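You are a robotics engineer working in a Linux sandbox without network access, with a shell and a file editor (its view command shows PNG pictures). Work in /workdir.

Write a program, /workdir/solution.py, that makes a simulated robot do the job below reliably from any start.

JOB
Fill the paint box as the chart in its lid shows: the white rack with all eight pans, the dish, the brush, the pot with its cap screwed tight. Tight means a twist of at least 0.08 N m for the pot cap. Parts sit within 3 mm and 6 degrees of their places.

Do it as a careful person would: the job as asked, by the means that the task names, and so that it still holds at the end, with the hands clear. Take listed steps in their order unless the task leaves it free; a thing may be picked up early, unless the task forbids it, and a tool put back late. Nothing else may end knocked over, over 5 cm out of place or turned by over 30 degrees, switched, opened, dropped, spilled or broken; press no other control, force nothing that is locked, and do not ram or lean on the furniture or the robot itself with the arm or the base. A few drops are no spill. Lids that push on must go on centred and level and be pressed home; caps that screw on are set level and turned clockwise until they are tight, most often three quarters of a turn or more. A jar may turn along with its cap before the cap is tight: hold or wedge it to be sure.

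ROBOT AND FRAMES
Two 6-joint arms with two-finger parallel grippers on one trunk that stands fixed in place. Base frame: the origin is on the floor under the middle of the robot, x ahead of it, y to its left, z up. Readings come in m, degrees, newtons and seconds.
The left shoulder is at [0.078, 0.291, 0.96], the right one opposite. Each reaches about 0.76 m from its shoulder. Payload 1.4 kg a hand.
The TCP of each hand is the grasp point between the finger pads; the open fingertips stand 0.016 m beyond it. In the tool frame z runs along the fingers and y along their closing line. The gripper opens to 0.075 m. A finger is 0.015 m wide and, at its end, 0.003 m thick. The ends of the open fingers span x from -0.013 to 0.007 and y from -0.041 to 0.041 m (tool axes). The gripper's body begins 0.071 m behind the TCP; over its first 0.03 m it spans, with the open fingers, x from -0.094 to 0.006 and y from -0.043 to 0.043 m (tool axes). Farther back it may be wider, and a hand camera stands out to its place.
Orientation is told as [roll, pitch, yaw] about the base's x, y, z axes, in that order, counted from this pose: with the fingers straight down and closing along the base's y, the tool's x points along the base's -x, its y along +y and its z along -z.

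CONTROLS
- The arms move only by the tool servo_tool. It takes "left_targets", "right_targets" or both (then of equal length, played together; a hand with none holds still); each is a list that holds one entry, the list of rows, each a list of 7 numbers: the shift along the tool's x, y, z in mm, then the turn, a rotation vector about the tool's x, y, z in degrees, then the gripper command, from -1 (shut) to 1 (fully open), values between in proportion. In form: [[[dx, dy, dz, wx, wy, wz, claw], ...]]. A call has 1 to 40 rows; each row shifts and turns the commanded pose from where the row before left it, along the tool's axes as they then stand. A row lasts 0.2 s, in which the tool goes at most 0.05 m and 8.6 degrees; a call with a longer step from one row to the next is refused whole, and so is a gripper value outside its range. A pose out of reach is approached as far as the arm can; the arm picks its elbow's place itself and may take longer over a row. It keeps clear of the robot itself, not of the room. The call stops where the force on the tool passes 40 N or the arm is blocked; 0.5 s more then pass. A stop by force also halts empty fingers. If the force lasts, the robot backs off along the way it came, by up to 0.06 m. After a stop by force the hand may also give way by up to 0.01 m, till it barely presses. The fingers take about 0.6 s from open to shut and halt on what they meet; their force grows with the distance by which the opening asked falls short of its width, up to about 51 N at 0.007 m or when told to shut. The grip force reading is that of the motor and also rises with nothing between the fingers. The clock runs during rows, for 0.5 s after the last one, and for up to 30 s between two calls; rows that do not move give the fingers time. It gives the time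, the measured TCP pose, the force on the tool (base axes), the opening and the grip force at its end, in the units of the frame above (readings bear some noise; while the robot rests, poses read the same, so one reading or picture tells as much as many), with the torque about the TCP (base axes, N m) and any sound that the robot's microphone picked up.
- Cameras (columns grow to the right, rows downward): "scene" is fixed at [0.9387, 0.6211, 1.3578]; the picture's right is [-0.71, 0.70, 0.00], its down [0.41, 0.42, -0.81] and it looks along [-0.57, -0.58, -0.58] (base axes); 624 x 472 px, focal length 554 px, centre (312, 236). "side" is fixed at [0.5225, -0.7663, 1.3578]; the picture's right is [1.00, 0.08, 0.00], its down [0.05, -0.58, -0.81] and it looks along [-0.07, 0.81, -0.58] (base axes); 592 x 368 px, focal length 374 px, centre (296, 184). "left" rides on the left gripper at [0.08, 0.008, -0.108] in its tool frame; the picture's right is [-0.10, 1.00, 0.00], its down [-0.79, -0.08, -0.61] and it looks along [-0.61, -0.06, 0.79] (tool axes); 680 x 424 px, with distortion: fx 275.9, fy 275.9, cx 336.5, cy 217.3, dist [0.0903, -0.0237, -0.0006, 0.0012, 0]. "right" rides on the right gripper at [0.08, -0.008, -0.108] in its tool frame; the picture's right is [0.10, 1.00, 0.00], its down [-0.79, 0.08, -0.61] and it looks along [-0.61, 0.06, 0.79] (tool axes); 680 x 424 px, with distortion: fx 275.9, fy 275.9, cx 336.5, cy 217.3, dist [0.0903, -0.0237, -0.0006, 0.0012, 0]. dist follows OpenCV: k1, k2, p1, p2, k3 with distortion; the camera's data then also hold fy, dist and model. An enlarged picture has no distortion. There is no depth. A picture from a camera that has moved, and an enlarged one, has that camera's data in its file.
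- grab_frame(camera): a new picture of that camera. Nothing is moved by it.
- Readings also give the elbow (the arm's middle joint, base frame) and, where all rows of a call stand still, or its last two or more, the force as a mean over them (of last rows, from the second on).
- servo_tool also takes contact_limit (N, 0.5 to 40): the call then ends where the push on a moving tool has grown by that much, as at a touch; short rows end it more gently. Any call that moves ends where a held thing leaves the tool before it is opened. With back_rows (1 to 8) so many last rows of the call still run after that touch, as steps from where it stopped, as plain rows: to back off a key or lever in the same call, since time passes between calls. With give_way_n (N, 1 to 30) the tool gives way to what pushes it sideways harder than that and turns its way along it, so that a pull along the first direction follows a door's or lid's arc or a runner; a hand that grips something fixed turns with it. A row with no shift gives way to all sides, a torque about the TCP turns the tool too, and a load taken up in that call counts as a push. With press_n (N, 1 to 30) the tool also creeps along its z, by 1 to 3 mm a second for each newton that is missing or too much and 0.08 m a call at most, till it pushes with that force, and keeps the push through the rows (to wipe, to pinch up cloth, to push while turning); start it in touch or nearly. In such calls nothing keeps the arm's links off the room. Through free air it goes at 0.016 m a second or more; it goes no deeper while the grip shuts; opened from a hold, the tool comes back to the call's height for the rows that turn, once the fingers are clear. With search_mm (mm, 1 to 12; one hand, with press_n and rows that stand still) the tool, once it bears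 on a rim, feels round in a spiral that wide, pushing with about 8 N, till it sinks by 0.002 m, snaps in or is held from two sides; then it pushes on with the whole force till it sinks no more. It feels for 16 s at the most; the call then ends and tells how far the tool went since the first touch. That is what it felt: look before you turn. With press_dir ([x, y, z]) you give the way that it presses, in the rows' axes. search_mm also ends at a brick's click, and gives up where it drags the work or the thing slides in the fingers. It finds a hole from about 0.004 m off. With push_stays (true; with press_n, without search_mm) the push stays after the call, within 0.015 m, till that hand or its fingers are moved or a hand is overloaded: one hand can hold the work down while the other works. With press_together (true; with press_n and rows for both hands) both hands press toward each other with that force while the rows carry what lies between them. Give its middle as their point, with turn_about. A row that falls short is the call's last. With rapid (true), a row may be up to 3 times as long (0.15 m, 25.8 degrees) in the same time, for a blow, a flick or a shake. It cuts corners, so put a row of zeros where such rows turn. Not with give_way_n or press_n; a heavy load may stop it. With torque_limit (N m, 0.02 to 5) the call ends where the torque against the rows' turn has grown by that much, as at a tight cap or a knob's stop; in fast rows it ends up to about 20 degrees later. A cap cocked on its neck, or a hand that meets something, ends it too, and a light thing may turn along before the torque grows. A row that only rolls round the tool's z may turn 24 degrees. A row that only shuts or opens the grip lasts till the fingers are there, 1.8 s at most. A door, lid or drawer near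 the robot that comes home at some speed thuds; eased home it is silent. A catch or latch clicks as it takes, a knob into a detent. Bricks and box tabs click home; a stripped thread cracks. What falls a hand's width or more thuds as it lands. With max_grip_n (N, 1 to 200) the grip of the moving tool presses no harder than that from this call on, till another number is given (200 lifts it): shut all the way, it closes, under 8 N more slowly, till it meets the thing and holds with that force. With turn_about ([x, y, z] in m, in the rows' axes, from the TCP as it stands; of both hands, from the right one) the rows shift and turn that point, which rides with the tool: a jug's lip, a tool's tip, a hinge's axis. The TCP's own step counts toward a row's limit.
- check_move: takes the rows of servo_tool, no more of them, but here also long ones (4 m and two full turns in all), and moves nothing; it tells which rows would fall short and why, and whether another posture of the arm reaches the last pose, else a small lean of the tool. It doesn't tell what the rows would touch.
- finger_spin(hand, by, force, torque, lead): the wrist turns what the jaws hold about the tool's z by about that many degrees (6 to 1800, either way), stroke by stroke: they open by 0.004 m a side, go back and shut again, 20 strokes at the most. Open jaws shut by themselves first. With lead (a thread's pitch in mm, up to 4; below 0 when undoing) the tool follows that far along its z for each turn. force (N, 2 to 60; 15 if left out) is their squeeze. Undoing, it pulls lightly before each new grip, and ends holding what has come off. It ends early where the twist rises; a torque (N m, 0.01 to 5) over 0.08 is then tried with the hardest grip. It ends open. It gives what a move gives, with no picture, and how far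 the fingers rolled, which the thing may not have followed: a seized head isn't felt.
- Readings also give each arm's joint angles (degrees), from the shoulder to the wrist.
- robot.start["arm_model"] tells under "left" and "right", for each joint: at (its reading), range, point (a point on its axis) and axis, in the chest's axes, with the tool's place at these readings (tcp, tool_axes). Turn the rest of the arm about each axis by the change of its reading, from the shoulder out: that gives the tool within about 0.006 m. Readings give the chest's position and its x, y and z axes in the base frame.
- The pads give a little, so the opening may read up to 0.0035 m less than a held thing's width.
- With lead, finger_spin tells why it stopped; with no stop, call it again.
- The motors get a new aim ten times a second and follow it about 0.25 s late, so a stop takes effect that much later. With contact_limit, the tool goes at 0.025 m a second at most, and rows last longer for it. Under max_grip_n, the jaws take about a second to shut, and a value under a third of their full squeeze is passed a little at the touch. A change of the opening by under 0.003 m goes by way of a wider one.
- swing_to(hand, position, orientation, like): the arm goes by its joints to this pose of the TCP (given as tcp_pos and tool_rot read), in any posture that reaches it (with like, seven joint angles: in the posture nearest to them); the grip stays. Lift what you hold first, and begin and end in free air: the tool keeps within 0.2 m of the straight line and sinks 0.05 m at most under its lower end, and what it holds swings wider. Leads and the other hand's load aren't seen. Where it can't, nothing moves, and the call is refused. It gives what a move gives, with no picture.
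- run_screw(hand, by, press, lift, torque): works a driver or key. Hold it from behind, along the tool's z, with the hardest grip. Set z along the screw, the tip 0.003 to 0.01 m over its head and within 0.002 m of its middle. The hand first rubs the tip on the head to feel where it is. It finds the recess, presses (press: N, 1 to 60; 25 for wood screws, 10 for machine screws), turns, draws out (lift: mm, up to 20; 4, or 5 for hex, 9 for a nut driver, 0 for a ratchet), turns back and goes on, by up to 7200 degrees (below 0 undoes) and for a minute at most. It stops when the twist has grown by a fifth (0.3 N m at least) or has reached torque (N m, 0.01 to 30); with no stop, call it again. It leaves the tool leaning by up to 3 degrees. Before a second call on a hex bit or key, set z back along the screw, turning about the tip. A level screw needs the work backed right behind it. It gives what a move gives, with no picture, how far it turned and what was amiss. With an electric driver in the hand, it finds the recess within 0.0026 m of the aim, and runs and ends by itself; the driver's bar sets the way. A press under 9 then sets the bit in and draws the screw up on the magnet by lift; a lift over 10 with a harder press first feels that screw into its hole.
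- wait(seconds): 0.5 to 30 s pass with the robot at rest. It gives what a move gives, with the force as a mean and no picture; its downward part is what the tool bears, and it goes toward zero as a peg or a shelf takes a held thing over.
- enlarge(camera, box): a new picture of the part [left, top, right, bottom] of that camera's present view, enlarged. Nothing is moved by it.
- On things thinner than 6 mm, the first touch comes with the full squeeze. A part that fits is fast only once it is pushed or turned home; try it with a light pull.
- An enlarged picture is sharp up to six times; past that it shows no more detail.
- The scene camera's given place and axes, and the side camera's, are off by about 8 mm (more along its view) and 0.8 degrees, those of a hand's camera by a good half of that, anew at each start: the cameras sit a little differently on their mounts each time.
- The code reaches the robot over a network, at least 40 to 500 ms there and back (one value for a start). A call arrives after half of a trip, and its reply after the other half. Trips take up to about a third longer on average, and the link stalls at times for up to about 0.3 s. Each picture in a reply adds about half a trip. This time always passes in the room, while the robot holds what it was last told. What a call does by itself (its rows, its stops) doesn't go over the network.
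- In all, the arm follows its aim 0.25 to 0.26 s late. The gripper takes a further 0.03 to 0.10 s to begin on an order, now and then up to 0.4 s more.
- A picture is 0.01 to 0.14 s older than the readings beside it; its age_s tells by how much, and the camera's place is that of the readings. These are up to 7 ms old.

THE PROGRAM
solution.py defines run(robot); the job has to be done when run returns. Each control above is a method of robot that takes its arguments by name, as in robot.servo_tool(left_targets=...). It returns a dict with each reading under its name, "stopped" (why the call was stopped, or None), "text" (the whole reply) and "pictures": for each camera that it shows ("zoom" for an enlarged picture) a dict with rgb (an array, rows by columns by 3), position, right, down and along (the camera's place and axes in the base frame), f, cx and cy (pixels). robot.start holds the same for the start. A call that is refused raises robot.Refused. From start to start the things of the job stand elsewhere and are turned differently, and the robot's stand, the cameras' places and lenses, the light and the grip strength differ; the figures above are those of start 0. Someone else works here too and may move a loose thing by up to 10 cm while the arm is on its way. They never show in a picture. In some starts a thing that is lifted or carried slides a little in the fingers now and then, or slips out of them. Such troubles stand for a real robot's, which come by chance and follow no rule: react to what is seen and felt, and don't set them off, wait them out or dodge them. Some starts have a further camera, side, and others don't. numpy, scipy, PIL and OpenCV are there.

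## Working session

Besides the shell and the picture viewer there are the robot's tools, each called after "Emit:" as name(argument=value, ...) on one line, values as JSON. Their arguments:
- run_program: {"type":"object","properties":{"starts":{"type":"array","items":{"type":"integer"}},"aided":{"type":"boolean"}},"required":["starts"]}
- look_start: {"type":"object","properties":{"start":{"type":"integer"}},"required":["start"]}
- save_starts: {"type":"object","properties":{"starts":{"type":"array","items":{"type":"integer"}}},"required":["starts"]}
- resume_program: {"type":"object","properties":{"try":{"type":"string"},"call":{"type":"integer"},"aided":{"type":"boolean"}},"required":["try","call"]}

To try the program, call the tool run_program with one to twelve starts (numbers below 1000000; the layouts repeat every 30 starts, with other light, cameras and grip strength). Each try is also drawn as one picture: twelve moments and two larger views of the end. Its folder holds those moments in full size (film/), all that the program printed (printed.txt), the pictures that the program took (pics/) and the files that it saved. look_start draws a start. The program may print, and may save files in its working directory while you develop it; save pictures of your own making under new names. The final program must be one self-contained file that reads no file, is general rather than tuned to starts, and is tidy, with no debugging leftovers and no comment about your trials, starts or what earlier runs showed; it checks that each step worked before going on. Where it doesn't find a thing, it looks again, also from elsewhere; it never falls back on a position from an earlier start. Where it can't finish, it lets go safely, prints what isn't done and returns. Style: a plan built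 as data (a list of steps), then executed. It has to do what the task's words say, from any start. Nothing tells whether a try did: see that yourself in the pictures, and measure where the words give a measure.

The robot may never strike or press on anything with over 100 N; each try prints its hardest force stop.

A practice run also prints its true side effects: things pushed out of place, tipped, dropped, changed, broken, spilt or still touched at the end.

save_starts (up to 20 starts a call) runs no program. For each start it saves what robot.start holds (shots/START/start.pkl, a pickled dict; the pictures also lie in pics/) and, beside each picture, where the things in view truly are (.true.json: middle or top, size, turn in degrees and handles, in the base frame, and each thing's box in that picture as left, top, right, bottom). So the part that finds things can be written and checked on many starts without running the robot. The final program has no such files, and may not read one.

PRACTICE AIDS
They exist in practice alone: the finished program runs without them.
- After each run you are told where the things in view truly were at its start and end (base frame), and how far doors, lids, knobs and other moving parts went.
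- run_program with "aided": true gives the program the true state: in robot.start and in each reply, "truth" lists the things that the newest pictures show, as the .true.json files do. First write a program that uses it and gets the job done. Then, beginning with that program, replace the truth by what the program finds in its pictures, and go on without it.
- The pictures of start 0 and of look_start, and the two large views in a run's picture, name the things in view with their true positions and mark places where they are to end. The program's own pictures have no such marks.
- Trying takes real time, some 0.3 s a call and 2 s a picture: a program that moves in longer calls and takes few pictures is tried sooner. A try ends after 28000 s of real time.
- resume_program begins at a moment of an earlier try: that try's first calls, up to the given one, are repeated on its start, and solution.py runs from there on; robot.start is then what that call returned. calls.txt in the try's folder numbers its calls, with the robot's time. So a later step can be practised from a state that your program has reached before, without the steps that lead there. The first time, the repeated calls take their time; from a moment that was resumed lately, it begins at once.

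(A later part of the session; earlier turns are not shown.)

```bash
cd /workdir; cat src/a_frames.py src/b_shapes.py
```

```text
"""Fills the paint box as the chart in its lid shows.

The parts are found by colour and measured by fitting their edges to the pictures. One Kalman
filter holds the places of the parts together with the errors of the arms and the cameras. The job
is a list of steps (see make_plan); each is carried out, looked at, and repeated if it did not hold.
Lengths are in metres, except in the tables of shapes and grips, which are in millimetres.
"""
import contextlib
import heapq
import itertools
from collections import Counter, namedtuple

import cv2
import numpy as np
from scipy.optimize import linear_sum_assignment
from scipy.spatial import ConvexHull
from scipy.spatial.transform import Rotation

MM = 1e-3
DEG = np.pi / 180
UNITS = np.repeat([MM, DEG], 3)
TABLE = 0.76
SIDE = {"left": 1, "right": -1}
UP = np.array([0.0, 0.0, 1.0])


class Trouble(Exception):
    """A step could not be carried out as planned."""


# ---------------------------------------------------------------- poses and the arms' kinematics

DOWN = np.diag([-1.0, 1.0, -1.0])
LIMITS = np.array([[-148, 173], [-88, 118], [2, 175], [-88, 88], [2, 178], [-118, 118]]) * DEG
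UPPER_ARM, FOREARM, FOREARM_BEND = 0.264, np.hypot(0.245, 0.06), np.arctan2(0.245, 0.06)
WRIST_TO_TCP = np.array([0.1663, 0.0, -0.044])
HAND_MIDDLE, HAND_WEIGHT = np.array([-0.04, 0, -0.125]), 12.0
WRIST_GIVE, PLAY = np.array([0, 0, 0, 0.65, 0.6, 0]) * DEG, 0.13 * DEG


def turn(vector):
    return cv2.Rodrigues(np.asarray(vector, float))[0]


def turn_vector(R):
    return Rotation.from_matrix(R).as_rotvec()


def Rx(a):
    return np.array([[1, 0, 0], [0, np.cos(a), -np.sin(a)], [0, np.sin(a), np.cos(a)]])


def Ry(a):
    return np.array([[np.cos(a), 0, np.sin(a)], [0, 1, 0], [-np.sin(a), 0, np.cos(a)]])


def Rz(a):
    return np.array([[np.cos(a), -np.sin(a), 0], [np.sin(a), np.cos(a), 0], [0, 0, 1]])


def pose(R=np.eye(3), p=(0, 0, 0)):
    T = np.eye(4)
    T[:3, :3], T[:3, 3] = R, p
    return T


def shift(x=0.0, y=0.0, z=0.0):
    return pose(p=(x, y, z))


def on_table(x, y, yaw):
    return pose(Rz(yaw), (x, y, TABLE))


def yaw_of(T):
    return np.arctan2(T[1, 0], T[0, 0])


def inverse(T):
    return pose(T[:3, :3].T, -T[:3, :3].T @ T[:3, 3])


def apply(T, points):
    return points @ T[:3, :3].T + T[:3, 3]


def nudge(T, twist):
    """T shifted, and turned about its own origin, along the outer axes."""
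    return pose(turn(twist[3:]) @ T[:3, :3], T[:3, 3] + twist[:3])


def offset(T, origin):
    """The twist that nudges origin to T."""
    return np.r_[T[:3, 3] - origin[:3, 3], turn_vector(T[:3, :3] @ origin[:3, :3].T)]


def lever(arm):
    """Carries a twist over to a point that lies `arm` from its pivot."""
    A = np.eye(6)
    A[:3, 3:] = np.cross(arm, np.eye(3))
    return A


def spread(xy, z, tilt, yaw):
    """The covariance of a twist from its deviations in mm and degrees."""
    return np.diag([xy * MM, xy * MM, z * MM, tilt * DEG, tilt * DEG, yaw * DEG]) ** 2


def tool_axes(heading, lean):
    """Fingers down, leaning towards the heading, and closing across it."""
    return Rz(heading) @ Ry(-lean) @ DOWN


def shoulder(hand):
    return np.array([0.06, 0.3 * SIDE[hand], 0.96])


def links(hand, q):
    """The frames of the six joints and of the TCP."""
    s = SIDE[hand]
    steps = (pose(Rz(-s * q[0]), shoulder(hand)), pose(Ry(q[1]), (0.02, 0, 0)),
             pose(Ry(q[2] - np.pi / 2), (0, 0, UPPER_ARM)), pose(Ry(q[3]), (0.245, 0, 0.06)),
             pose(Rz(s * (q[4] - np.pi / 2)), (0.074, 0, 0)), pose(Rx(-s * q[5])),
             pose(Ry(np.pi / 2), WRIST_TO_TCP))
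    return np.array(list(itertools.accumulate(steps, np.matmul)))


def forward(hand, q):
    return links(hand, q)[-1]


def jacobian(hand, q, point):
    """The twist at a point of the hand for a turn of each joint."""
    F, s = links(hand, q), SIDE[hand]
    axes = np.array([-s * F[0, :3, 2], F[1, :3, 1], F[2, :3, 1], F[3, :3, 1], s * F[4, :3, 2], -s * F[5, :3, 0]])
    return np.vstack([np.cross(axes, point - F[:6, :3, 3]).T, axes.T])


def burden(hand, q):
    """The torque of the hand's weight on each joint."""
    return jacobian(hand, q, apply(forward(hand, q), HAND_MIDDLE))[2] * -HAND_WEIGHT


def joints(hand, T):
    """The joint angles for a pose of the TCP, or None if it is too far."""
    s = SIDE[hand]
    R = T[:3, :3] @ Ry(-np.pi / 2)
    wrist = T[:3, 3] - R @ WRIST_TO_TCP - shoulder(hand)
    heading = np.arctan2(wrist[1], wrist[0])
    R = Rz(-heading) @ R
    yaw, pitch = np.arcsin(np.clip(R[1, 0], -1, 1)), np.arctan2(-R[2, 0], R[0, 0])
    R = Rz(-yaw) @ Ry(-pitch) @ R
    out, up = np.hypot(*wrist[:2]) - 0.02 - 0.074 * np.cos(pitch), wrist[2] + 0.074 * np.sin(pitch)
    cosine = (out ** 2 + up ** 2 - UPPER_ARM ** 2 - FOREARM ** 2) / (2 * UPPER_ARM * FOREARM)
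    if abs(cosine) > 1:
        return None
    bend = np.arccos(cosine)
    lift = np.arctan2(out, up) - np.arctan2(FOREARM * np.sin(bend), UPPER_ARM + FOREARM * cosine)
    elbow = bend - FOREARM_BEND + np.pi / 2
    return np.array([-s * heading, lift, elbow, pitch - lift - elbow + np.pi / 2,
                     np.pi / 2 + s * yaw, -s * np.arctan2(R[2, 1], R[1, 1])])


def room(q):
    """What a posture keeps from the joints' stops, in degrees, and from the stretched arm, in 2 mm."""
    if q is None:
        return -1.0
    slack = (UPPER_ARM + FOREARM) * (1 - np.cos((q[2] + FOREARM_BEND - np.pi / 2) / 2))
    return min((q - LIMITS[:, 0]).min() / DEG, (LIMITS[:, 1] - q).min() / DEG, slack / (2 * MM) - 1)
# ---------------------------------------------------------------- shapes of the parts and the hand

COLOURS = {
    "table": (170, 94, 30), "white": (236, 217, 177), "hollow": (195, 173, 137), "wood": (95, 62, 42),
    "lining": (188, 159, 114), "brass": (190, 130, 25), "teal": (48, 98, 80), "handle": (182, 62, 43),
    "steel": (180, 158, 125), "hair": (100, 58, 35), "beech": (205, 150, 90), "hand": (45, 38, 30),
    "yellow": (238, 194, 48), "orange": (241, 120, 47), "red": (203, 60, 44), "pink": (242, 151, 150),
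    "purple": (120, 69, 120), "blue": (71, 100, 160), "green": (71, 134, 62), "black": (68, 57, 44)}
PAINTS = ("yellow", "orange", "red", "pink", "purple", "blue", "green", "black")


class Shape:
    """A union of convex solids, each given by its corners and material, with points along its edges."""

    def __init__(self, solids, step):
        planes, first, colours, points, tangents, skin = [], [], [], [], [], []
        for corners, material in solids:
            corners = np.asarray(corners, float) * MM
            hull = ConvexHull(corners)
            _, faces, face_of = np.unique(hull.equations.round(5) + 0.0, axis=0, return_index=True, return_inverse=True)
            face_of = face_of.ravel()
            first.append(len(planes))
            planes += list(hull.equations[faces])
            colours += [COLOURS[material]] * len(faces)
            for i, k in np.argwhere(face_of[:, None] < face_of[hull.neighbors]):
                a, b = corners[np.delete(hull.simplices[i], k)]
                length = np.linalg.norm(b - a)
                if length > 0.4 * step * MM:
                    n = max(1, round(length / (step * MM)))
                    points.append(a + np.outer((np.arange(n) + 0.5) / n, b - a))
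                    tangents.append(np.tile((b - a) / length, (n, 1)))
            skin += list(corners[hull.simplices])
        self.planes, self.first = np.array(planes, np.float32), np.array(first)
        self.solid_of = np.searchsorted(self.first, np.arange(len(planes)), side="right") - 1
        self.colours, self.triangles = np.array(colours, float), np.array(skin)
        self.low, self.high = self.triangles.min((0, 1)), self.triangles.max((0, 1))
        self.middle, self.radius = (self.low + self.high) / 2, np.linalg.norm(self.high - self.low) / 2
        points, tangents = np.vstack(points), np.vstack(tangents)
        across = np.cross(tangents, [0.31, 0.53, 0.79])
        across /= np.linalg.norm(across, axis=1)[:, None]
        around = [np.cos(a) * across + np.sin(a) * np.cross(tangents, across) for a in np.arange(8) * np.pi / 4]
        exposed = np.any([self.distance(points + 0.1 * MM * way) > 0 for way in around], axis=0)
        self.points, self.tangents = points[exposed], tangents[exposed]
        self.faces = np.random.default_rng(0).uniform(self.low, self.high, (300, 3))

    def distance(self, points):
        heights = points.astype(np.float32) @ self.planes[:, :3].T + self.planes[:, 3]
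        return np.maximum.reduceat(heights, self.first, axis=1).min(1)

    def cast(self, eye, rays):
        """How far each ray goes before it hits, and the face that it hits."""
        slope = rays.astype(np.float32) @ self.planes[:, :3].T
        with np.errstate(divide="ignore", invalid="ignore"):
            t = -(self.planes[:, :3] @ eye + self.planes[:, 3]).astype(np.float32) / slope
        entry = np.where(slope < 0, t, np.float32(0))
        near = np.maximum.reduceat(entry, self.first, axis=1)
        far = np.minimum.reduceat(np.where(slope < 0, np.float32(9), t), self.first, axis=1)
        near[(near > far) | (near <= 0)] = 9
        return near.min(1), np.where(self.solid_of == near.argmin(1)[:, None], entry, -1).argmax(1)

    def skin(self, gap):
        """Points all over the surface, about `gap` apart."""
        weights = np.array([(i, j, 12 - i - j) for i in range(13) for j in range(13 - i)]) / 12
        points = (weights @ self.triangles).reshape(-1, 3)
        points = np.vstack([self.triangles.reshape(-1, 3), points[self.distance(points) > -0.1 * MM]])
        return points[np.unique(np.floor(points / gap), axis=0, return_index=True)[1]]


def block(xs, ys, zs, material):
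    return [(list(itertools.product(xs, ys, zs)), material)]


def slab(hx, hy, z0, z1, material):
    return block((-hx, hx), (-hy, hy), (z0, z1), material)


def walls(x, y, hx, hy, z0, z1, thick, material, bevel=0.0, drop=0.0):
    """Four walls round an opening of half-sizes hx and hy, bevelled on the inside."""
    section = [(0, z0), (0, z1 - drop), (bevel, z1), (thick, z1), (thick, z0)]
    ring = [(1, 1), (-1, 1), (-1, -1), (1, -1)]
    return [([(x + sx * (hx + out), y + sy * (hy + out), z) for sx, sy in (ring[k - 1], ring[k])
              for out, z in section], material) for k in range(4)]


def lathe(profile, material, sides=16):
    angles = np.arange(sides) * 2 * np.pi / sides
    return [([(r * np.cos(a), r * np.sin(a), z) for r, z in profile for a in angles], material)]


def tube(inner, outer, z0, z1, material, sides=20):
    angles = np.arange(sides + 1) * 2 * np.pi / sides
    return [([(r * np.cos(a), r * np.sin(a), z) for a in angles[k:k + 2] for r in (inner, outer)
              for z in (z0, z1)], material) for k in range(sides)]


def placed(T, solids):
    return [(apply(T, np.asarray(corners, float) * MM) / MM, material) for corners, material in solids]


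# The box's x points from its front to its hinge; long things lie along their own y; z is 0 underneath.
LINING = 8.2
WELLS = [side * (20.5 + 25.5 * k) for side, k in [(1, 3), (1, 2), (1, 1), (1, 0), (-1, 0), (-1, 1), (-1, 2), (-1, 3)]]
POCKETS = {"rack": (39.5, 0, 18.3, 111.4, 13.2), "dish": (-8, -30, 18.3, 60.5, 12.2),
           "pot": (-21, 85, 20.3, 20.3, 16.2), "brush": (-48, -30, 9.6, 81.4, 10.8)}
HINGE = pose(Ry(110 * DEG), (0.0695, 0, 0.018))
SWATCHES = apply(HINGE, np.array([(-107, y, 25.5) for y in WELLS]) * MM)
CHART_PAPER = apply(HINGE, np.array([(-83, y, 25.5) for y in WELLS]) * MM)
BRUSH_AXIS = pose(Rx(-np.pi / 2), (0, 0, 0.006))


def box_shape():
    solids = walls(0, 0, 61, 118.3, 0.8, 17.7, 6.7, "wood") + slab(61, 118.3, 0.8, LINING, "lining")
    for x, y, hx, hy, rim in POCKETS.values():
        solids += walls(x, y, hx, hy, LINING, rim, 3.1, "wood", 0.3, 1)
    x = POCKETS["brush"][0]
    for y in (0, -60):
        for xs, zs in (((x - 9.4, x + 9.4), (LINING, 15.7)), ((x - 9.4, x - 6.9), (15.7, 26)), ((x + 6.9, x + 9.4), (15.7, 26))):
            solids += block(xs, (y - 3.9, y + 3.9), zs, "brass")
    return Shape(solids, 4)


def lid_shape():
    return Shape(placed(HINGE, walls(-69.5, 0, 61, 118.3, 0, 30, 6.7, "wood")
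                        + block((-137.5, -1.5), (-125, 125), (26, 30), "wood")), 6)


def rack_shape():
    solids = slab(18.1, 109.4, 0.8, 3.4, "hollow") + slab(11.6, 5.3, 3.4, 26.5, "white")
    for y in WELLS:
        solids += walls(0, y, 15.2, 9.5, 3.4, 9.4, 2.9, "white", 0.8, 3.7)
    return Shape(solids, 2.5)


def dish_shape():
    solids = slab(16.3, 58.2, 0.8, 2.3, "hollow")
    for y in (-40.1, 0, 40.1):
        solids += walls(0, y, 16.3, 18.1, 0.8, 15.8, 1.8, "white")
    return Shape(solids, 2.5)


def brush_shape():
    return Shape(placed(BRUSH_AXIS, lathe([(4, 78), (5.6, 65), (5.6, -38)], "handle")
                        + lathe([(5.5, -38), (4, -58)], "steel")
                        + lathe([(4, -58), (4.3, -65), (0.3, -79)], "hair")), 2.5)


def pan_shape(paint):
    cake = [(sx * (14.1 - inset), sy * (8.7 - inset), z) for sx in (-1, 1) for sy in (-1, 1)
            for inset, z in ((0, 13.2), (0, 14.9), (0.7, 15.6))]
    return Shape(slab(15, 9.5, 0.4, 13.2, "white") + [(cake, paint)], 1.2)


def pot_shape():
    return Shape(slab(19.9, 19.9, 0.8, 20.1, "teal") + tube(11.6, 14.5, 20.1, 27.8, "teal"), 2)


def cap_shape():
    return Shape(lathe([(18.6, 0.8), (18.6, 10.7), (18.4, 11.5)], "white", 32), 2)


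def stand_shape():
    """A red foot with an upright rod, which is no part of the job and must not be knocked over."""
    return Shape(lathe([(55, 0.8), (55, 6)], "handle", 32) + slab(7, 7, 6, 40, "beech") + slab(3.5, 3.5, 40, 197, "beech"), 4)


def finger_solids(side):
    """In the tool's frame with the hand shut: sections of z, back x, front x, inner y and outer y."""
    sections = [(16, -5.7, 6.5, 0, 2.85), (-10.4, -27.7, 6.3, 0.5, 7.6), (-20, -37.6, 6.6, 1.5, 11.2),
                (-41.9, -55.4, 6.4, 2.3, 20.5), (-55, -96, 6.5, 2, 26), (-70, -96, 6.5, 2, 26)]
    return [([(x, side * y, z) for z, *sizes in sections[k:k + 2] for x in sizes[:2] for y in sizes[2:]], "hand")
            for k in range(5)]


FINGERS = {side: Shape(finger_solids(side), 1.5) for side in (-1, 1)}
PALM = Shape(block((-94, 6.5), (-43, 43), (-87, -69), "hand") + block((-72, -16), (-28, 28), (-195, -87), "hand"), 8)
CAMERA = Shape(block((68, 104), (-24, 24), (-140, -103), "hand") + block((-16, 70), (-14, 14), (-135, -108), "hand"), 8)


def hand_items(T, width):
    return [(FINGERS[side], T @ shift(y=side * width / 2)) for side in (-1, 1)] + [(PALM, T)]
```

```bash
cd /workdir; cat src/c_vision.py src/d_parts.py
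```

```text
# ---------------------------------------------------------------- finding and measuring shapes in a picture

SHEEN = np.array([18, 16, 14])
CELL = 0.002
TABLE_CELLS = np.stack(np.meshgrid(np.arange(0.22, 0.86, CELL), np.arange(-0.66, 0.62, CELL), [TABLE], indexing="ij"), -1)[:, :, 0]
# A fit: the pose, how well edges and colours agree with it, the share in view, and what it tells the filter.
Fit = namedtuple("Fit", "pose quality colours shown information pull floor")
NO_FIT = Fit(None, 0.0, 0.0, 0.0, None, None, None)


def mismatch(rgb, colour):
    """The squared distance of colours from a material's, which shade may darken and sheen may lighten."""
    colour = np.asarray(colour, np.float32)
    cov = 0.17 ** 2 * np.outer(colour, colour) + np.outer(SHEEN, SHEEN) + 55 * np.eye(3)
    return (((rgb - colour) @ np.linalg.cholesky(np.linalg.inv(cov)).astype(np.float32)) ** 2).sum(-1)


def likeness(rgb, colour):
    """The chance that colours are a material's, rather than the table's or something else's."""
    own, table = (np.exp(-0.5 * mismatch(rgb, c)) for c in (colour, COLOURS["table"]))
    return own / (own + table + 0.003)


def wooden(rgb):
    red, green, blue = np.moveaxis(rgb + 1.0, -1, 0)
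    return (np.abs((green - 0.6 * blue) / red - 0.45) < 0.08) & (blue / red < 0.48) & (red > 0.3 * COLOURS["table"][0])


def camera_pose(picture):
    U, _, V = np.linalg.svd(np.c_[picture["right"], picture["down"], picture["along"]])
    return pose(U @ V, picture["position"])


class View:
    """A picture without distortion, brought to the brightness of COLOURS by the table in it."""

    def __init__(self, picture, name, camera, exposure):
        rgb, self.f, self.name, self.camera, self.T = picture["rgb"], float(picture["f"]), name, camera, camera.pose
        self.centre, self.size = np.array([picture["cx"], picture["cy"]]) - 0.5, np.array(rgb.shape[1::-1])
        if "dist" in picture:
            rgb = self.straighten(rgb, picture.get("fy", self.f), np.array(picture["dist"], float))
        red, green, blue = rgb[::4, ::4].reshape(-1, 3).T + 1.0
        table = (np.abs(green / red - 0.54) < 0.1) & (blue / red < 0.28)
        if exposure is None or table.mean() > 0.15:
            exposure = np.median(red[table]) / COLOURS["table"][0] if table.any() else 1.0
        self.exposure, self.rgb, self.blurred = exposure, rgb.astype(np.float32) / np.float32(exposure), {}

    def straighten(self, rgb, fy, distortion):
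        lens = np.array([[self.f, 0, self.centre[0]], [0, fy, self.centre[1]], [0, 0, 1]])
        border = np.array([[[0, 0]], [[0, self.centre[1]]], [[self.centre[0], 0]]], float)
        rays = cv2.undistortPoints(border, lens, distortion)
        self.f = (np.linalg.norm(border - self.centre, axis=2) / np.linalg.norm(rays, axis=2)).max()
        ideal = np.array([[self.f, 0, self.centre[0]], [0, self.f, self.centre[1]], [0, 0, 1]])
        maps = cv2.initUndistortRectifyMap(lens, distortion, None, ideal, rgb.shape[1::-1], cv2.CV_32FC1)
        return cv2.remap(rgb, *maps, cv2.INTER_CUBIC, borderMode=cv2.BORDER_REPLICATE)

    @property
    def eye(self):
        return self.T[:3, 3]

    def project(self, points):
        local = (points - self.eye) @ self.T[:3, :3]
        return self.f * local[..., :2] / np.maximum(local[..., 2:], 1e-3) + self.centre

    def rays(self, pixels):
        rays = np.c_[(pixels - self.centre) / self.f, np.ones(len(pixels))] @ self.T[:3, :3].T
        return rays / np.linalg.norm(rays, axis=1)[:, None]

    def inside(self, pixels):
        return ((pixels > 3) & (pixels < self.size - 4)).all(-1)

    def sample(self, pixels, blur=0.7):
        """The colours at a two-dimensional array of pixels."""
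        blur = round(blur, 1)
        if blur not in self.blurred:
            self.blurred[blur] = cv2.GaussianBlur(self.rgb, (0, 0), blur)
        pixels = np.clip(pixels, -9, 4000).astype(np.float32)
        return cv2.remap(self.blurred[blur], pixels[..., 0], pixels[..., 1], cv2.INTER_LINEAR, borderMode=cv2.BORDER_REPLICATE)

    def beside(self, items):
        """A mask of the pixels that the items leave free."""
        mask = np.ones(self.size[::-1], np.float32)
        for shape, T in items:
            points = apply(T, shape.points)
            points = points[(points - self.eye) @ self.T[:3, 2] > 0.01]
            if len(points):
                cv2.fillConvexPoly(mask, cv2.convexHull(self.project(points).round().astype(np.int32)), 0)
        return mask

    def from_above(self, image, height=0.0):
        """An image laid out on the table's cells."""
        pixels = np.clip(self.project(TABLE_CELLS + height * UP), -9, 4000).astype(np.float32)
        return cv2.remap(image, pixels[..., 0], pixels[..., 1], cv2.INTER_LINEAR)

    def trace(self, items, pixels):
        """What each pixel should show: depth, which item, the surface's normal and its colour."""
        rays, count = self.rays(pixels), len(pixels)
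        depth, item = np.full(count, 8.0), np.full(count, -1)
        normal, colour = np.tile(UP, (count, 1)), np.tile(np.array(COLOURS["table"], float), (count, 1))
        for k, (shape, T) in enumerate(items):
            middle = apply(T, shape.middle) - self.eye
            near = np.flatnonzero(middle @ middle - (rays @ middle) ** 2 < shape.radius ** 2)
            if len(near):
                far, face = shape.cast(apply(inverse(T), self.eye), rays[near] @ T[:3, :3])
                hit = far < depth[near]
                near, face = near[hit], face[hit]
                depth[near], item[near] = far[hit], k
                normal[near], colour[near] = shape.planes[face, :3] @ T[:3, :3].T, shape.colours[face]
        light = np.clip(normal[:, 2:], 0, 1)
        return depth, item, normal, colour * (light + (1 - light) * np.array([0.66, 0.57, 0.52]))


class Outline:
    """The edges of a shape that a view should show, with the step in colour expected across each."""

    def __init__(self, view, shape, T, others, most, gap):
        self.view, items = view, [(shape, T), *others]
        points = apply(T, shape.points)
        pixels, distance = view.project(points), np.linalg.norm(points - view.eye, axis=1)
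        along = view.project(points + shape.tangents @ T[:3, :3].T * 1e-4) - pixels
        length = np.linalg.norm(along, axis=1)
        chosen = np.flatnonzero(view.inside(pixels) & (length * distance / view.f > 0.25e-4))
        chosen = np.random.default_rng(0).permutation(chosen)[:most]
        pixels, distance = pixels[chosen], distance[chosen]
        across = along[chosen, ::-1] * [-1, 1] / length[chosen, None]

        def both_sides(gap):
            return [a.reshape(2, len(pixels), *a.shape[1:])
                    for a in view.trace(items, np.vstack([pixels - gap * across, pixels + gap * across]))]

        depth, item, normal, colour = both_sides(0.15)
        slack = 4e-4 + distance / view.f
        seen = ((np.abs(depth - distance) < slack) & (item == 0)).any(0) & (depth.min(0) > distance - slack)
        seen &= (np.abs(colour[0] - colour[1]).max(1) > 25) | ((normal[0] * normal[1]).sum(1) < 0.8)
        chosen, pixels, across = chosen[seen], pixels[seen], across[seen]
        a, b = both_sides(gap)[3]
        noise = 0.05 * (a[:, :, None] * a[:, None] + b[:, :, None] * b[:, None]) + 150 * np.eye(3)
        axis = np.linalg.solve(noise, (b - a)[:, :, None])[:, :, 0]
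        power = (axis * (b - a)).sum(1)
        strong = power > 0.6
        self.points, self.across = shape.points[chosen[strong]], across[strong]
        self.axis, self.weight = axis[strong] / power[strong, None], np.clip(power[strong] / 6, 0.15, 1)

    def scores(self, poses, blur, most=170):
        """How well the edges show for each of many poses."""
        points = self.points[:most] @ poses[:, :3, :3].transpose(0, 2, 1) + poses[:, None, :3, 3]
        pixels, across = self.view.project(points), self.across[:most] * (1 + 1.2 * blur)
        step = self.view.sample(pixels + across, blur) - self.view.sample(pixels - across, blur)
        step = np.clip(np.einsum("pnc,nc->pn", step, self.axis[:most]), -0.15, 0.5) * self.view.inside(pixels)
        return 2 * step @ self.weight[:most] / self.weight[:most].sum()

    def match(self, T, reach):
        """The nearest strong edge in the picture across each point, and its strength."""
        pixels, span = self.view.project(apply(T, self.points)), np.arange(-reach - 3, reach + 4)
        profile = (self.view.sample(pixels[:, None] + span[:, None] * self.across[:, None]) * self.axis[:, None]).sum(2)
        slope, span = 0.7 * (profile[:, 3:-1] - profile[:, 1:-3]) + 0.3 * (profile[:, 4:] - profile[:, :-4]), span[3:-3]
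        before, at, after = slope[:, :-2], slope[:, 1:-1], slope[:, 2:]
        peak = (at >= before) & (at > after)
        best = (peak * (np.clip(at, 0, 0.5) + 0.1 * at) * np.exp(-0.5 * (span / (0.7 * reach)) ** 2)).argmax(1)
        before, at, after, peak = (a[np.arange(len(best)), best] for a in (before, at, after, peak))
        found = span[best] + np.clip(0.5 * (before - after) / np.minimum(before - 2 * at + after, -1e-6), -0.5, 0.5)
        return pixels + found[:, None] * self.across, np.clip(at / 0.3 - 0.2, 0, 1) * peak * self.view.inside(pixels)

    def misfit(self, T, found):
        return ((found - self.view.project(apply(T, self.points))) * self.across).sum(1)

    def slopes(self, T, directions):
        """How far each point moves along its direction in the picture for a twist of the shape."""
        view, points = self.view, apply(T, self.points)
        local = (points - view.eye) @ view.T[:3, :3]
        way = np.c_[directions, -(directions * local[:, :2]).sum(1) / local[:, 2]] * view.f / local[:, 2:] @ view.T[:3, :3].T
        return np.c_[way, np.cross(points - T[:3, 3], way)]


def search(view, shape, T, doubt, others):
    """The pose within the doubt at which the edges show best, from a coarse grid to a fine one."""
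    prior, root, limit = T, np.linalg.cholesky(doubt), np.inf
    while True:
        outline = Outline(view, shape, T, others, 900, 2.5)
        if len(outline.points) < 12:
            return T
        J = np.vstack([outline.slopes(T, a) for a in (outline.across, outline.across[:, ::-1] * [-1, 1])]) @ root
        power, modes = np.linalg.eigh(J.T @ J / len(outline.points))
        size = np.sqrt(np.maximum(power, 1e-9))
        span, step = np.minimum(3 * size, limit), 2.0
        while np.prod(2 * np.round(span / step) + 1) > 3000:
            step *= 1.1
        grid = np.stack(np.meshgrid(*[np.arange(-n, n + 1) for n in np.round(span / step)]), -1).reshape(-1, 6)
        twists = (grid * step / size) @ (root @ modes).T
        poses = np.tile(T, (len(twists), 1, 1))
        poses[:, :3, :3] = Rotation.from_rotvec(twists[:, 3:]).as_matrix() @ T[:3, :3]
        poses[:, :3, 3] += twists[:, :3]
        surprise = (np.linalg.solve(root, (twists + offset(T, prior)).T) ** 2).sum(0)
        T = poses[(outline.scores(poses, max(0.7, 0.4 * step)) - 0.005 * surprise).argmax()]
        if step < 3.5:
            return T
        limit = min(1.2 * step, 0.6 * limit)


def surface_check(view, shape, T, others):
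    """The share of a shape that is in view, and the share of its upward faces that have their colour."""
    pixels = view.project(apply(T, shape.faces))
    alone = view.trace([(shape, T)], pixels)[1] == 0
    _, item, normal, colour = view.trace([(shape, T), *others], pixels)
    shown = (item == 0) & view.inside(pixels)
    share, upward = shown.sum() / max(alone.sum(), 1), shown & (normal[:, 2] > 0.6)
    if upward.sum() < 5:
        return share, 1.0
    seen, colour = view.sample(pixels[None, upward])[0], colour[upward].round()
    return share, sum(likeness(seen[(colour == c).all(1)], c).sum() for c in np.unique(colour, axis=0)) / len(seen)


def fit_floor(view, points, origin):
    """The doubt that no number of edge points takes away, as the shapes are not exact."""
    middle = points.mean(0)
    ray, size = middle - view.eye, np.linalg.norm(points.std(0))
    across = 0.08 * MM + 0.25 * np.linalg.norm(ray) / view.f
    floor = np.diag(np.repeat([across, across / size], 3) ** 2)
    floor[:3, :3] += np.outer(ray, ray) * (1.3 * across / size) ** 2
    return lever(origin - middle) @ floor @ lever(origin - middle).T


def measure(view, shape, prior, doubt, others):
    """Fits a shape that is expected at a pose, within a doubt, to the edges in a view."""
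    T, expectation = search(view, shape, prior, doubt, others), np.linalg.inv(doubt)
    for reach in (6, 4, 3, 2):
        if reach in (6, 3):
            outline = Outline(view, shape, T, others, 2000, 1.5)
            if len(outline.points) < 12:
                return NO_FIT
        found, strength = outline.match(T, reach)
        for share in (0.6, 0.45, 0.3, 0.25):
            misfit, J = outline.misfit(T, found), outline.slopes(T, outline.across)
            weight = outline.weight * strength / (1 + (misfit / max(0.8, reach * share)) ** 2) ** 2
            weight *= 2 * min(1, 40 / max(weight.sum(), 1e-9))
            information = J.T @ (J * weight[:, None])
            T = nudge(T, np.linalg.solve(information + expectation, J.T @ (weight * misfit) - expectation @ offset(T, prior)))
    edges = np.average(strength * np.exp(-0.5 * (outline.misfit(T, found) / 1.3) ** 2), weights=outline.weight)
    shown, colours = surface_check(view, shape, T, others)
    floor = fit_floor(view, apply(T, outline.points), T[:3, 3])
    return Fit(T, edges, min(1, 0.25 + colours), shown, information, (information + expectation) @ offset(T, prior), floor)


def spot(view, colours, patch, yaws, others):
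    """The few places and headings where a patch of some colours shows best on the table, beside other things."""
    hx, hy, height = np.array(patch) * MM
    rgb = cv2.GaussianBlur(view.rgb, (0, 0), 0.7)
    mask = view.from_above(np.max([likeness(rgb, COLOURS[colour]) for colour in colours], axis=0) * view.beside(others), height)
    n = int(np.hypot(hx, hy) / CELL) + 6
    x, y = np.mgrid[-n:n + 1, -n:n + 1] * CELL
    responses = []
    for yaw in yaws:
        outside = np.maximum(np.abs(x * np.cos(yaw) + y * np.sin(yaw)) - hx, np.abs(y * np.cos(yaw) - x * np.sin(yaw)) - hy)
        core, ring = outside <= 0, (outside > 0.004) & (outside < 0.01)
        responses.append(cv2.filter2D(mask, -1, (core / core.sum() - 0.8 * ring / ring.sum()).astype(np.float32),
                                      borderType=cv2.BORDER_CONSTANT))
    best, places = np.max(responses, axis=0), []
    while len(places) < 3 and best.max() > 0.15:
        i, j = np.unravel_index(best.argmax(), best.shape)
        places.append(on_table(*TABLE_CELLS[i, j, :2], yaws[np.argmax([r[i, j] for r in responses])]))
        best[np.linalg.norm(TABLE_CELLS - TABLE_CELLS[i, j], axis=2) < 0.025] = 0
    return places
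# ---------------------------------------------------------------- the parts and how they can be held

# A grip: the headings that the hand may have on the part, the width between the pads, the height of the
# lowest fingertip corner, how far each finger stands off before it shuts, how far short of the middle it
# takes hold, and how much less it is liked than a plain one.
Grip = namedtuple("Grip", "headings width tips gap short cost", defaults=(0, 0))
# How a part is looked for: its main colour, that colour's half-sizes and height, the headings and
# the variants to try, and the quality of fit from which on it is surely the part.
Look = namedtuple("Look", "colour patch yaws variants sure")
# How a part is handled: the turns that leave it the same, its grips, and the squeeze in newtons.
Handling = namedtuple("Handling", "turns grips squeeze")


def spins(count):
    return [pose(Rz(2 * np.pi * k / count)) for k in range(count)]


LOOKS = {
    "box": Look("lining", (60, 118, 9), np.arange(-40, 41, 8), spins(1), 0.48),
    "rack": Look("white", (18, 111, 8), np.arange(-90, 90, 6), spins(1), 0.48),
    "dish": Look("white", (18, 60, 12), np.arange(-90, 90, 9), spins(1), 0.58),
    "stand": Look("handle", (50, 50, 6), np.zeros(1), spins(1), 0.4),
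    "brush": Look("handle", (5, 60, 8), np.arange(-90, 90, 5), [T @ shift(y=-0.02) for T in spins(2)], 0.5),
    "pot": Look("teal", (20, 20, 20), np.arange(-45, 45, 10), spins(1) + [pose(Rz(np.pi / 4))], 0.55),
    "cap": Look("white", (16, 16, 12), np.zeros(1), spins(1), 0.62),
    **{paint: Look(paint, (14, 9, 15), np.arange(-90, 90, 12), spins(1), 0.62) for paint in PAINTS}}
ROLLS = [shift(z=0.006) @ pose(Ry(a * DEG)) @ shift(z=-0.006) for a in (0, -12, 12, -24, 24)]
HANDLING = {
    "rack": Handling(spins(1), [Grip((0, 180), 10.6, 20.5, 5), Grip((90, -90), 23.3, 15, 5)], 40),
    "dish": Handling(spins(2), [Grip((0,), 46, 8, 4.5), Grip((90,), 36, 7.5, 6), Grip((90,), 36, 10, 6, 50, 3)], 25),
    "brush": Handling(ROLLS, [Grip((90, -90), 11.5, 2, 7)], 25),
    "pot": Handling(spins(4), [Grip((0,), 40, 10.5, 7), Grip((0,), 40, 14, 5, 15, 3), Grip(range(0, 90, 15), 29, 21.5, 5, 0, 2)], 25),
    "cap": Handling(spins(24), [Grip((0,), 37, 4, 7), Grip((0,), 37, 6.5, 4, 2, 4)], 25),
    **{paint: Handling(spins(2), [Grip((0,), 19, 7.5, 6), Grip((90,), 30, 7.5, 6), Grip((0,), 19, 9, 4, 9, 4)], 25) for paint in PAINTS}}
LEANS = np.array([0, 8, 16, 24, 30, 36, 42, 46, 50, 54, -10, -20, -30, -38]) * DEG
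PAD = np.array([-0.001, 0, 0.0115])
TIP_CORNERS = np.array([[-0.0057, 0, 0.016], [0.0065, 0, 0.016]])


def grasps(handling):
    """Each way to hold a part: the grip, and the tool's pose in the part's frame."""
    found = []
    for grip in handling.grips:
        for heading, lean in itertools.product(np.array(grip.headings) * DEG, LEANS):
            R = tool_axes(heading, lean)
            place = -R @ PAD - Rz(heading)[:, 0] * grip.short * MM
            found.append((grip, pose(R, (*place[:2], grip.tips * MM - (TIP_CORNERS @ R[2]).min()))))
    return found


def with_margin(points):
    """Adds to each point of the hand the distance that it should keep from things."""
    return np.c_[points, np.minimum(0.8 * MM + 0.05 * np.linalg.norm(points - [0, 0, 0.016], axis=1), 8 * MM)]


def balls(middles, radius):
    ways = np.array([way for way in itertools.product((-1, 0, 1), repeat=3) if any(way)])
    points = np.array(middles)[:, None] + radius * ways / np.linalg.norm(ways, axis=1)[:, None]
    return np.pad(points.reshape(-1, 3), ((0, 0), (0, 1)), constant_values=10 * MM)


FINGER_SKIN = {side: with_margin(np.vstack([shape.skin(0.009), shape.points[shape.points[:, 2] > -0.005][::2]]))
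               for side, shape in FINGERS.items()}
BODY_SKIN = with_margin(np.vstack([PALM.skin(0.014), CAMERA.skin(0.014)]))
LINK_SKIN = {2: balls([(0.245 * t, 0, 0.06) for t in (0.4, 0.6, 0.8, 1)], 0.037),
             3: balls([(0.074, 0, z) for z in (0, 0.03, 0.06)] + [(0.035, 0, 0.06)], 0.032)}


def body_points(hand, q, width):
    """Points on the arm and the hand, with their margins."""
    frames = links(hand, q)
    skin = np.vstack([FINGER_SKIN[side] + [0, side * width / 2, 0, 0] for side in (-1, 1)] + [BODY_SKIN])
    groups = [(frames[-1], skin)] + [(frames[link], points) for link, points in LINK_SKIN.items()]
    return np.vstack([np.c_[apply(T, points[:, :3]), points[:, 3]] for T, points in groups])


def clearance(points, obstacles):
    """How many times its margin the tightest point keeps from the table and the obstacles; three is plenty."""
    margin = points[:, 3]
    least = min(3, ((points[:, 2] - TABLE) / margin).min())
    for shape, T in obstacles:
        local = apply(inverse(T), points[:, :3])
        near = np.maximum(shape.low - local, local - shape.high).max(1) < least * margin
        if near.any():
            least = min(least, (shape.distance(local[near]) / margin[near]).min())
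    return least
```

```bash
cd /workdir; cat src/e_filter.py src/f_arm.py
```

```text
# ---------------------------------------------------------------- what is known about where things are

class Filter:
    """A Kalman filter over the errors of all frames, six numbers to each."""

    def __init__(self):
        self.frames, self.cov = [], np.zeros((0, 0))

    def update(self, H, information, pull, floor):
        gain = self.cov @ H.T @ np.linalg.inv(np.eye(6) + information @ (H @ self.cov @ H.T + floor))
        self.cov = self.cov - gain @ information @ H @ self.cov
        self.cov = (self.cov + self.cov.T) / 2
        for frame, twist in zip(self.frames, (gain @ pull).reshape(-1, 6)):
            frame.correct(twist)

    def mix(self, slot, rows):
        """Replaces the errors in a slot by a linear mix of all errors."""
        self.cov[slot] = rows @ self.cov
        self.cov[:, slot] = self.cov @ rows.T


class Frame:
    """An uncertain pose that rides on a parent frame, or stands in the room."""

    def __init__(self, kalman, local, doubt, parent=None):
        self.kalman, self.slot = kalman, slice(len(kalman.cov), len(kalman.cov) + 6)
        kalman.frames.append(self)
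        kalman.cov = np.pad(kalman.cov, (0, 6))
        self.reset(local, doubt, parent)

    @property
    def outer(self):
        return self.parent.pose if self.parent else np.eye(4)

    @property
    def pose(self):
        return self.outer @ self.local

    def own_slope(self, point):
        return lever(point - self.pose[:3, 3]) @ np.kron(np.eye(2), self.outer[:3, :3])

    def slope(self, point):
        """How the twist at a point that rides on this frame depends on the filter's errors."""
        H = self.parent.slope(point) if self.parent else np.zeros((6, len(self.kalman.cov)))
        H[:, self.slot] += self.own_slope(point)
        return H

    def correct(self, twist):
        self.local = nudge(self.local, twist)

    def loosen(self, doubt):
        self.kalman.cov[self.slot, self.slot] += doubt

    def fade(self, share):
        self.kalman.cov[self.slot] *= share
        self.kalman.cov[:, self.slot] *= share

    def reset(self, local, doubt, parent=None):
        self.local, self.parent = local, parent
        self.fade(0)
        self.loosen(doubt)

    def attach(self, parent):
        """Lets the frame ride on another parent from where it is."""
        T = self.pose
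        H = self.slope(T[:3, 3]) - (parent.slope(T[:3, 3]) if parent else 0)
        self.parent = parent
        self.local = inverse(self.outer) @ T
        self.kalman.mix(self.slot, np.kron(np.eye(2), self.outer[:3, :3].T) @ H)

    def against(self, other, local):
        """The offset from a pose on another frame, in that frame's axes, and how it depends on the errors."""
        point = self.pose[:3, 3]
        H = np.kron(np.eye(2), other.pose[:3, :3].T) @ (self.slope(point) - other.slope(point))
        return offset(inverse(other.pose) @ self.pose, local), H

    def expect(self, other, local, deviations):
        """Tells the filter that the pose on another frame is about this, by deviations in mm and degrees."""
        off, H = self.against(other, local)
        information = np.diag((np.array(deviations) * UNITS) ** -2.0)
        self.kalman.update(H, information, -information @ off, 0)

    def surprise(self, other, local, deviations):
        """By how many deviations the frame seems to be off a pose on another frame."""
        off, H = self.against(other, local)
        return np.sqrt(off @ np.linalg.solve(H @ self.kalman.cov @ H.T + np.diag(np.array(deviations) * UNITS) ** 2, off))


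class Linkage(Frame):
    """An arm's joints: they are off their readings by offsets, by the first one's play and by the wrist's sag."""

    def __init__(self, kalman, hand, base):
        super().__init__(kalman, np.eye(4), np.diag(np.array([0.5, 1, 1, 2, 1.3, 2.3]) * DEG) ** 2, base)
        self.hand, self.offsets, self.play, self.q = hand, np.zeros(6), 0.0, None

    def errors(self, q):
        return self.offsets + WRIST_GIVE * burden(self.hand, q) + self.play * np.eye(6)[0]

    def read(self, q):
        if self.q is not None:
            self.play = np.clip(self.play - (q - self.q)[0], -PLAY, PLAY)
        self.q = q
        self.correct(np.zeros(6))

    def own_slope(self, point):
        J = jacobian(self.hand, self.q + self.offsets, apply(inverse(self.outer), point))
        return np.kron(np.eye(2), self.outer[:3, :3]) @ J

    def correct(self, twist):
        self.offsets = self.offsets + twist
        self.local = forward(self.hand, self.q + self.errors(self.q))
# ---------------------------------------------------------------- moving an arm with soft joints

# How far each joint trails its aim: after a long move, more for each N m of burden, and when nudged forward or back.
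TRAIL, BURDENED_TRAIL = np.array([[0.34, 0.12, 0.08, 0.56, 0.6, 0.4], [0, 0.15, 0.15, 0, 0, 0]]) * DEG
BREAKAWAY = np.array([[0.26, 0.75, 0.32, 0.39, 0.49, 0.1], [0.25, 1.03, 0.45, 0.39, 0.5, 0.1]]) * DEG
# The robot keeps its last aim until the new one differs enough; a twitch of the last joint sees to that.
TWITCH = np.array([0, 0, 0, 0, 0, 0.65]) * DEG
TOOL_DOUBT, TOOL_JITTER = spread(1.1, 1.1, 0.28, 0.28), spread(0.15, 0.15, 0.04, 0.04)
NUDGE_SCATTER = np.array([0.2, 0.12, 0.13, 0.13, 0.11, 0.1]) * DEG
STIFFNESS = np.array([80, 80, 80, 10, 10, 10])
FULL_WIDTH = 0.075


def reported_pose(reply, hand):
    R = Rotation.from_euler("xyz", reply[f"{hand}_tool_rot"], degrees=True).as_matrix()
    return pose(R @ DOWN, reply[f"{hand}_tcp_pos"])


class Arm:
    """One arm. Postures are joint readings; poses are where the tool truly is, as the filter has it."""

    def __init__(self, robot, kalman, hand):
        self.robot, self.hand = robot, hand
        pivot, L = shift(*shoulder(hand)), lever(-shoulder(hand))
        doubt = np.diag(np.r_[np.array([8, 2.5, 4]) * MM, np.array([0.3, 0.5, 0.15]) * DEG] ** 2)
        self.base = Frame(kalman, pivot @ pose(Ry(-DEG)) @ inverse(pivot), L @ doubt @ L.T)
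        self.linkage = Linkage(kalman, hand, self.base)
        self.tool = Frame(kalman, np.eye(4), TOOL_DOUBT, self.linkage)
        self.aim = reported_pose(robot.start, hand)
        self.mount = inverse(self.aim) @ camera_pose(robot.start["pictures"][hand])
        self.camera = Frame(kalman, self.mount, spread(3, 5, 0.4, 0.4), self.tool)
        self.opening, self.width, self.breakaway = FULL_WIDTH, robot.start[f"{hand}_width"], BREAKAWAY.copy()
        self.linkage.read(joints(hand, self.aim))

    @property
    def q(self):
        return self.linkage.q

    def read(self, T):
        """Takes in a pose as the motors report it; the farther the arm went, the less its last error holds."""
        q = joints(self.hand, T)
        if q is not None:
            travel = np.abs(q - self.q).max()
            keep = np.exp(-travel / (30 * DEG))
            self.tool.local = nudge(np.eye(4), keep * offset(self.tool.local, np.eye(4)))
            self.tool.fade(keep)
            self.tool.loosen((1 - keep ** 2) * TOOL_DOUBT + min(1, travel / (0.2 * DEG)) * TOOL_JITTER)
            swing = np.kron(np.eye(2), T[:3, :3].T) @ jacobian(self.hand, q, T[:3, 3])[:, 0] * min(abs(q - self.q)[0] / 2, 0.8 * PLAY)
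            self.tool.loosen(np.outer(swing, swing))
            self.linkage.read(q)

    def posture(self, T):
        """The readings at which the tool, coming from where it is, truly is at a pose; or None."""
        q = joints(self.hand, inverse(self.base.local) @ T @ inverse(self.tool.local))
        if q is None:
            return None
        q = q - self.linkage.errors(q)
        if abs(q[0] - self.q[0]) > 0.05 * DEG:
            q[0] += self.linkage.play + PLAY * np.sign(q[0] - self.q[0])
        return q

    def pose_at(self, q):
        return self.base.local @ forward(self.hand, q + self.linkage.errors(q)) @ self.tool.local

    def body(self, q, width):
        points = body_points(self.hand, q + self.linkage.errors(q), width)
        return np.c_[apply(self.base.local, points[:, :3]), points[:, 3]]

    def send(self, aims, **options):
        """Aims the joints at each posture in turn, one to a row."""
        claw = float(np.clip(2 * self.opening / FULL_WIDTH - 1, -1, 1))
        for first in range(0, len(aims), 40):
            rows = []
            for q in aims[first:first + 40]:
                step = inverse(self.aim) @ forward(self.hand, q)
                move, twist = (step[:3, 3] / MM).round(1), (turn_vector(step[:3, :3]) / DEG).round(2)
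                self.aim = self.aim @ pose(turn(twist * DEG), move * MM)
                rows.append([*move.tolist(), *twist.tolist(), claw])
            reply = self.robot.servo_tool(**{f"{self.hand}_targets": [rows]}, **options)
            self.width = reply[f"{self.hand}_width"]
            self.read(reported_pose(reply, self.hand))
            short = [key for key in reply if "out of reach" in key]
            if reply["stopped"] or short:
                self.renew_aim(reply)
                raise Trouble(f"the {self.hand} arm was stopped: {reply['stopped'] or short[0]}")
        return reply

    def renew_aim(self, reply):
        """After a stop the robot's aim is not known; a swing to where the tool stands sets it."""
        self.aim = reported_pose(reply, self.hand)
        try:
            reply = self.robot.swing_to(hand=self.hand, position=reply[f"{self.hand}_tcp_pos"], orientation=reply[f"{self.hand}_tool_rot"])
            self.read(reported_pose(reply, self.hand))
        except self.robot.Refused:
            pass

    def trail(self, q):
        return TRAIL + BURDENED_TRAIL * np.abs(burden(self.hand, q))

    def follow(self, postures, pace=3.5 * DEG, **options):
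        """Goes through postures, aiming ahead by what the joints trail, and comes to rest without strain."""
        aims, last = [], self.q
        for q in postures:
            lead = self.trail(q) * np.tanh((q - last) / (0.3 * DEG))
            count = int(max(np.abs(q - last).max() / pace, np.abs(offset(forward(self.hand, q), forward(self.hand, last))[3:]).sum() / (1.7 * pace))) + 1
            aims += [last + (q - last) * k / count + lead for k in range(1, count + 1)]
            last = q
        return self.send([*aims, aims[-1] + TWITCH, aims[-1] - TWITCH, last + TWITCH, last], **options)

    def glide(self, T, pace=1.0 * DEG):
        """Goes to a pose nearby, about straight."""
        start = self.tool.pose
        way = offset(T, start)
        count = int(np.linalg.norm(way[:3]) / 0.03) + 1
        postures = [self.posture(nudge(start, way * k / count)) for k in range(1, count + 1)]
        if min(map(room, postures)) < 0:
            raise Trouble(f"the {self.hand} arm cannot reach there")
        self.follow(postures, pace)

    def error(self, T, point):
        """The twist, at a point given in the tool's frame, that would bring the tool to a pose."""
        return offset(T @ shift(*point), self.tool.pose @ shift(*point))

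    def settle(self, T, point, tolerance):
        """Nudges as few joints as will do until the tool is at a pose, within a tolerance in mm and degrees."""
        tolerance = np.array(tolerance) * np.repeat([MM, DEG], 3)
        for _ in range(8):
            error = self.error(T, point) / tolerance
            if np.abs(error).max() < 1:
                return True
            J = jacobian(self.hand, self.q, apply(forward(self.hand, self.q), np.array(point))) / tolerance[:, None]
            options = []
            for moved in list(itertools.product((False, True), repeat=6))[1:]:
                change = np.linalg.lstsq(J * moved, error, rcond=1e-9)[0] * moved
                options.append((((J @ change - error) ** 2).sum() + 0.5 * ((J * NUDGE_SCATTER * moved) ** 2).sum(), tuple(change)))
            self.nudge_joints(np.array(min(options)[1]))
        return False

    def nudge_joints(self, change):
        """Breaks the joints loose for a small change, and learns how much that takes."""
        start, sign = self.q, np.sign(change)
        if sign[0]:
            change[0] += self.linkage.play + PLAY * sign[0]
        side, joint = (sign < 0).astype(int), np.arange(6)
        peak = start + change + sign * self.breakaway[side, joint]
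        self.send([peak + TWITCH, peak - TWITCH, peak + TWITCH, start + change - TWITCH, start + change])
        self.breakaway[side, joint] += 0.5 * sign * np.clip(start + change - self.q, -0.3 * DEG, 0.3 * DEG)
        self.breakaway = np.clip(self.breakaway, BREAKAWAY - 0.3 * DEG, BREAKAWAY + 0.5 * DEG)

    def strain(self, force, point):
        """How far beyond the joints to aim for the tool to push with a force at a point."""
        J = jacobian(self.hand, self.q, apply(forward(self.hand, self.q), np.array(point)))
        return J[:3].T @ force / STIFFNESS

    def press(self, newtons, point):
        """Pushes straight down on what the tool touches, and lets off again."""
        strain = self.strain(-newtons * UP, point)
        strain += self.trail(self.q) * np.tanh(strain / (0.5 * DEG))
        ramp = np.linspace(0, 1, int(np.abs(strain).max() / (2 * DEG)) + 3)[1:]
        start = self.q
        self.send([start + strain * share for share in (*ramp, 1, 1)])
        pressed = self.q
        self.send([pressed + (start + strain - pressed) * (1 - share) for share in ramp])

    def grip(self, opening, **options):
        self.opening = opening
        self.send([joints(self.hand, self.aim)] * 3, **options)
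```

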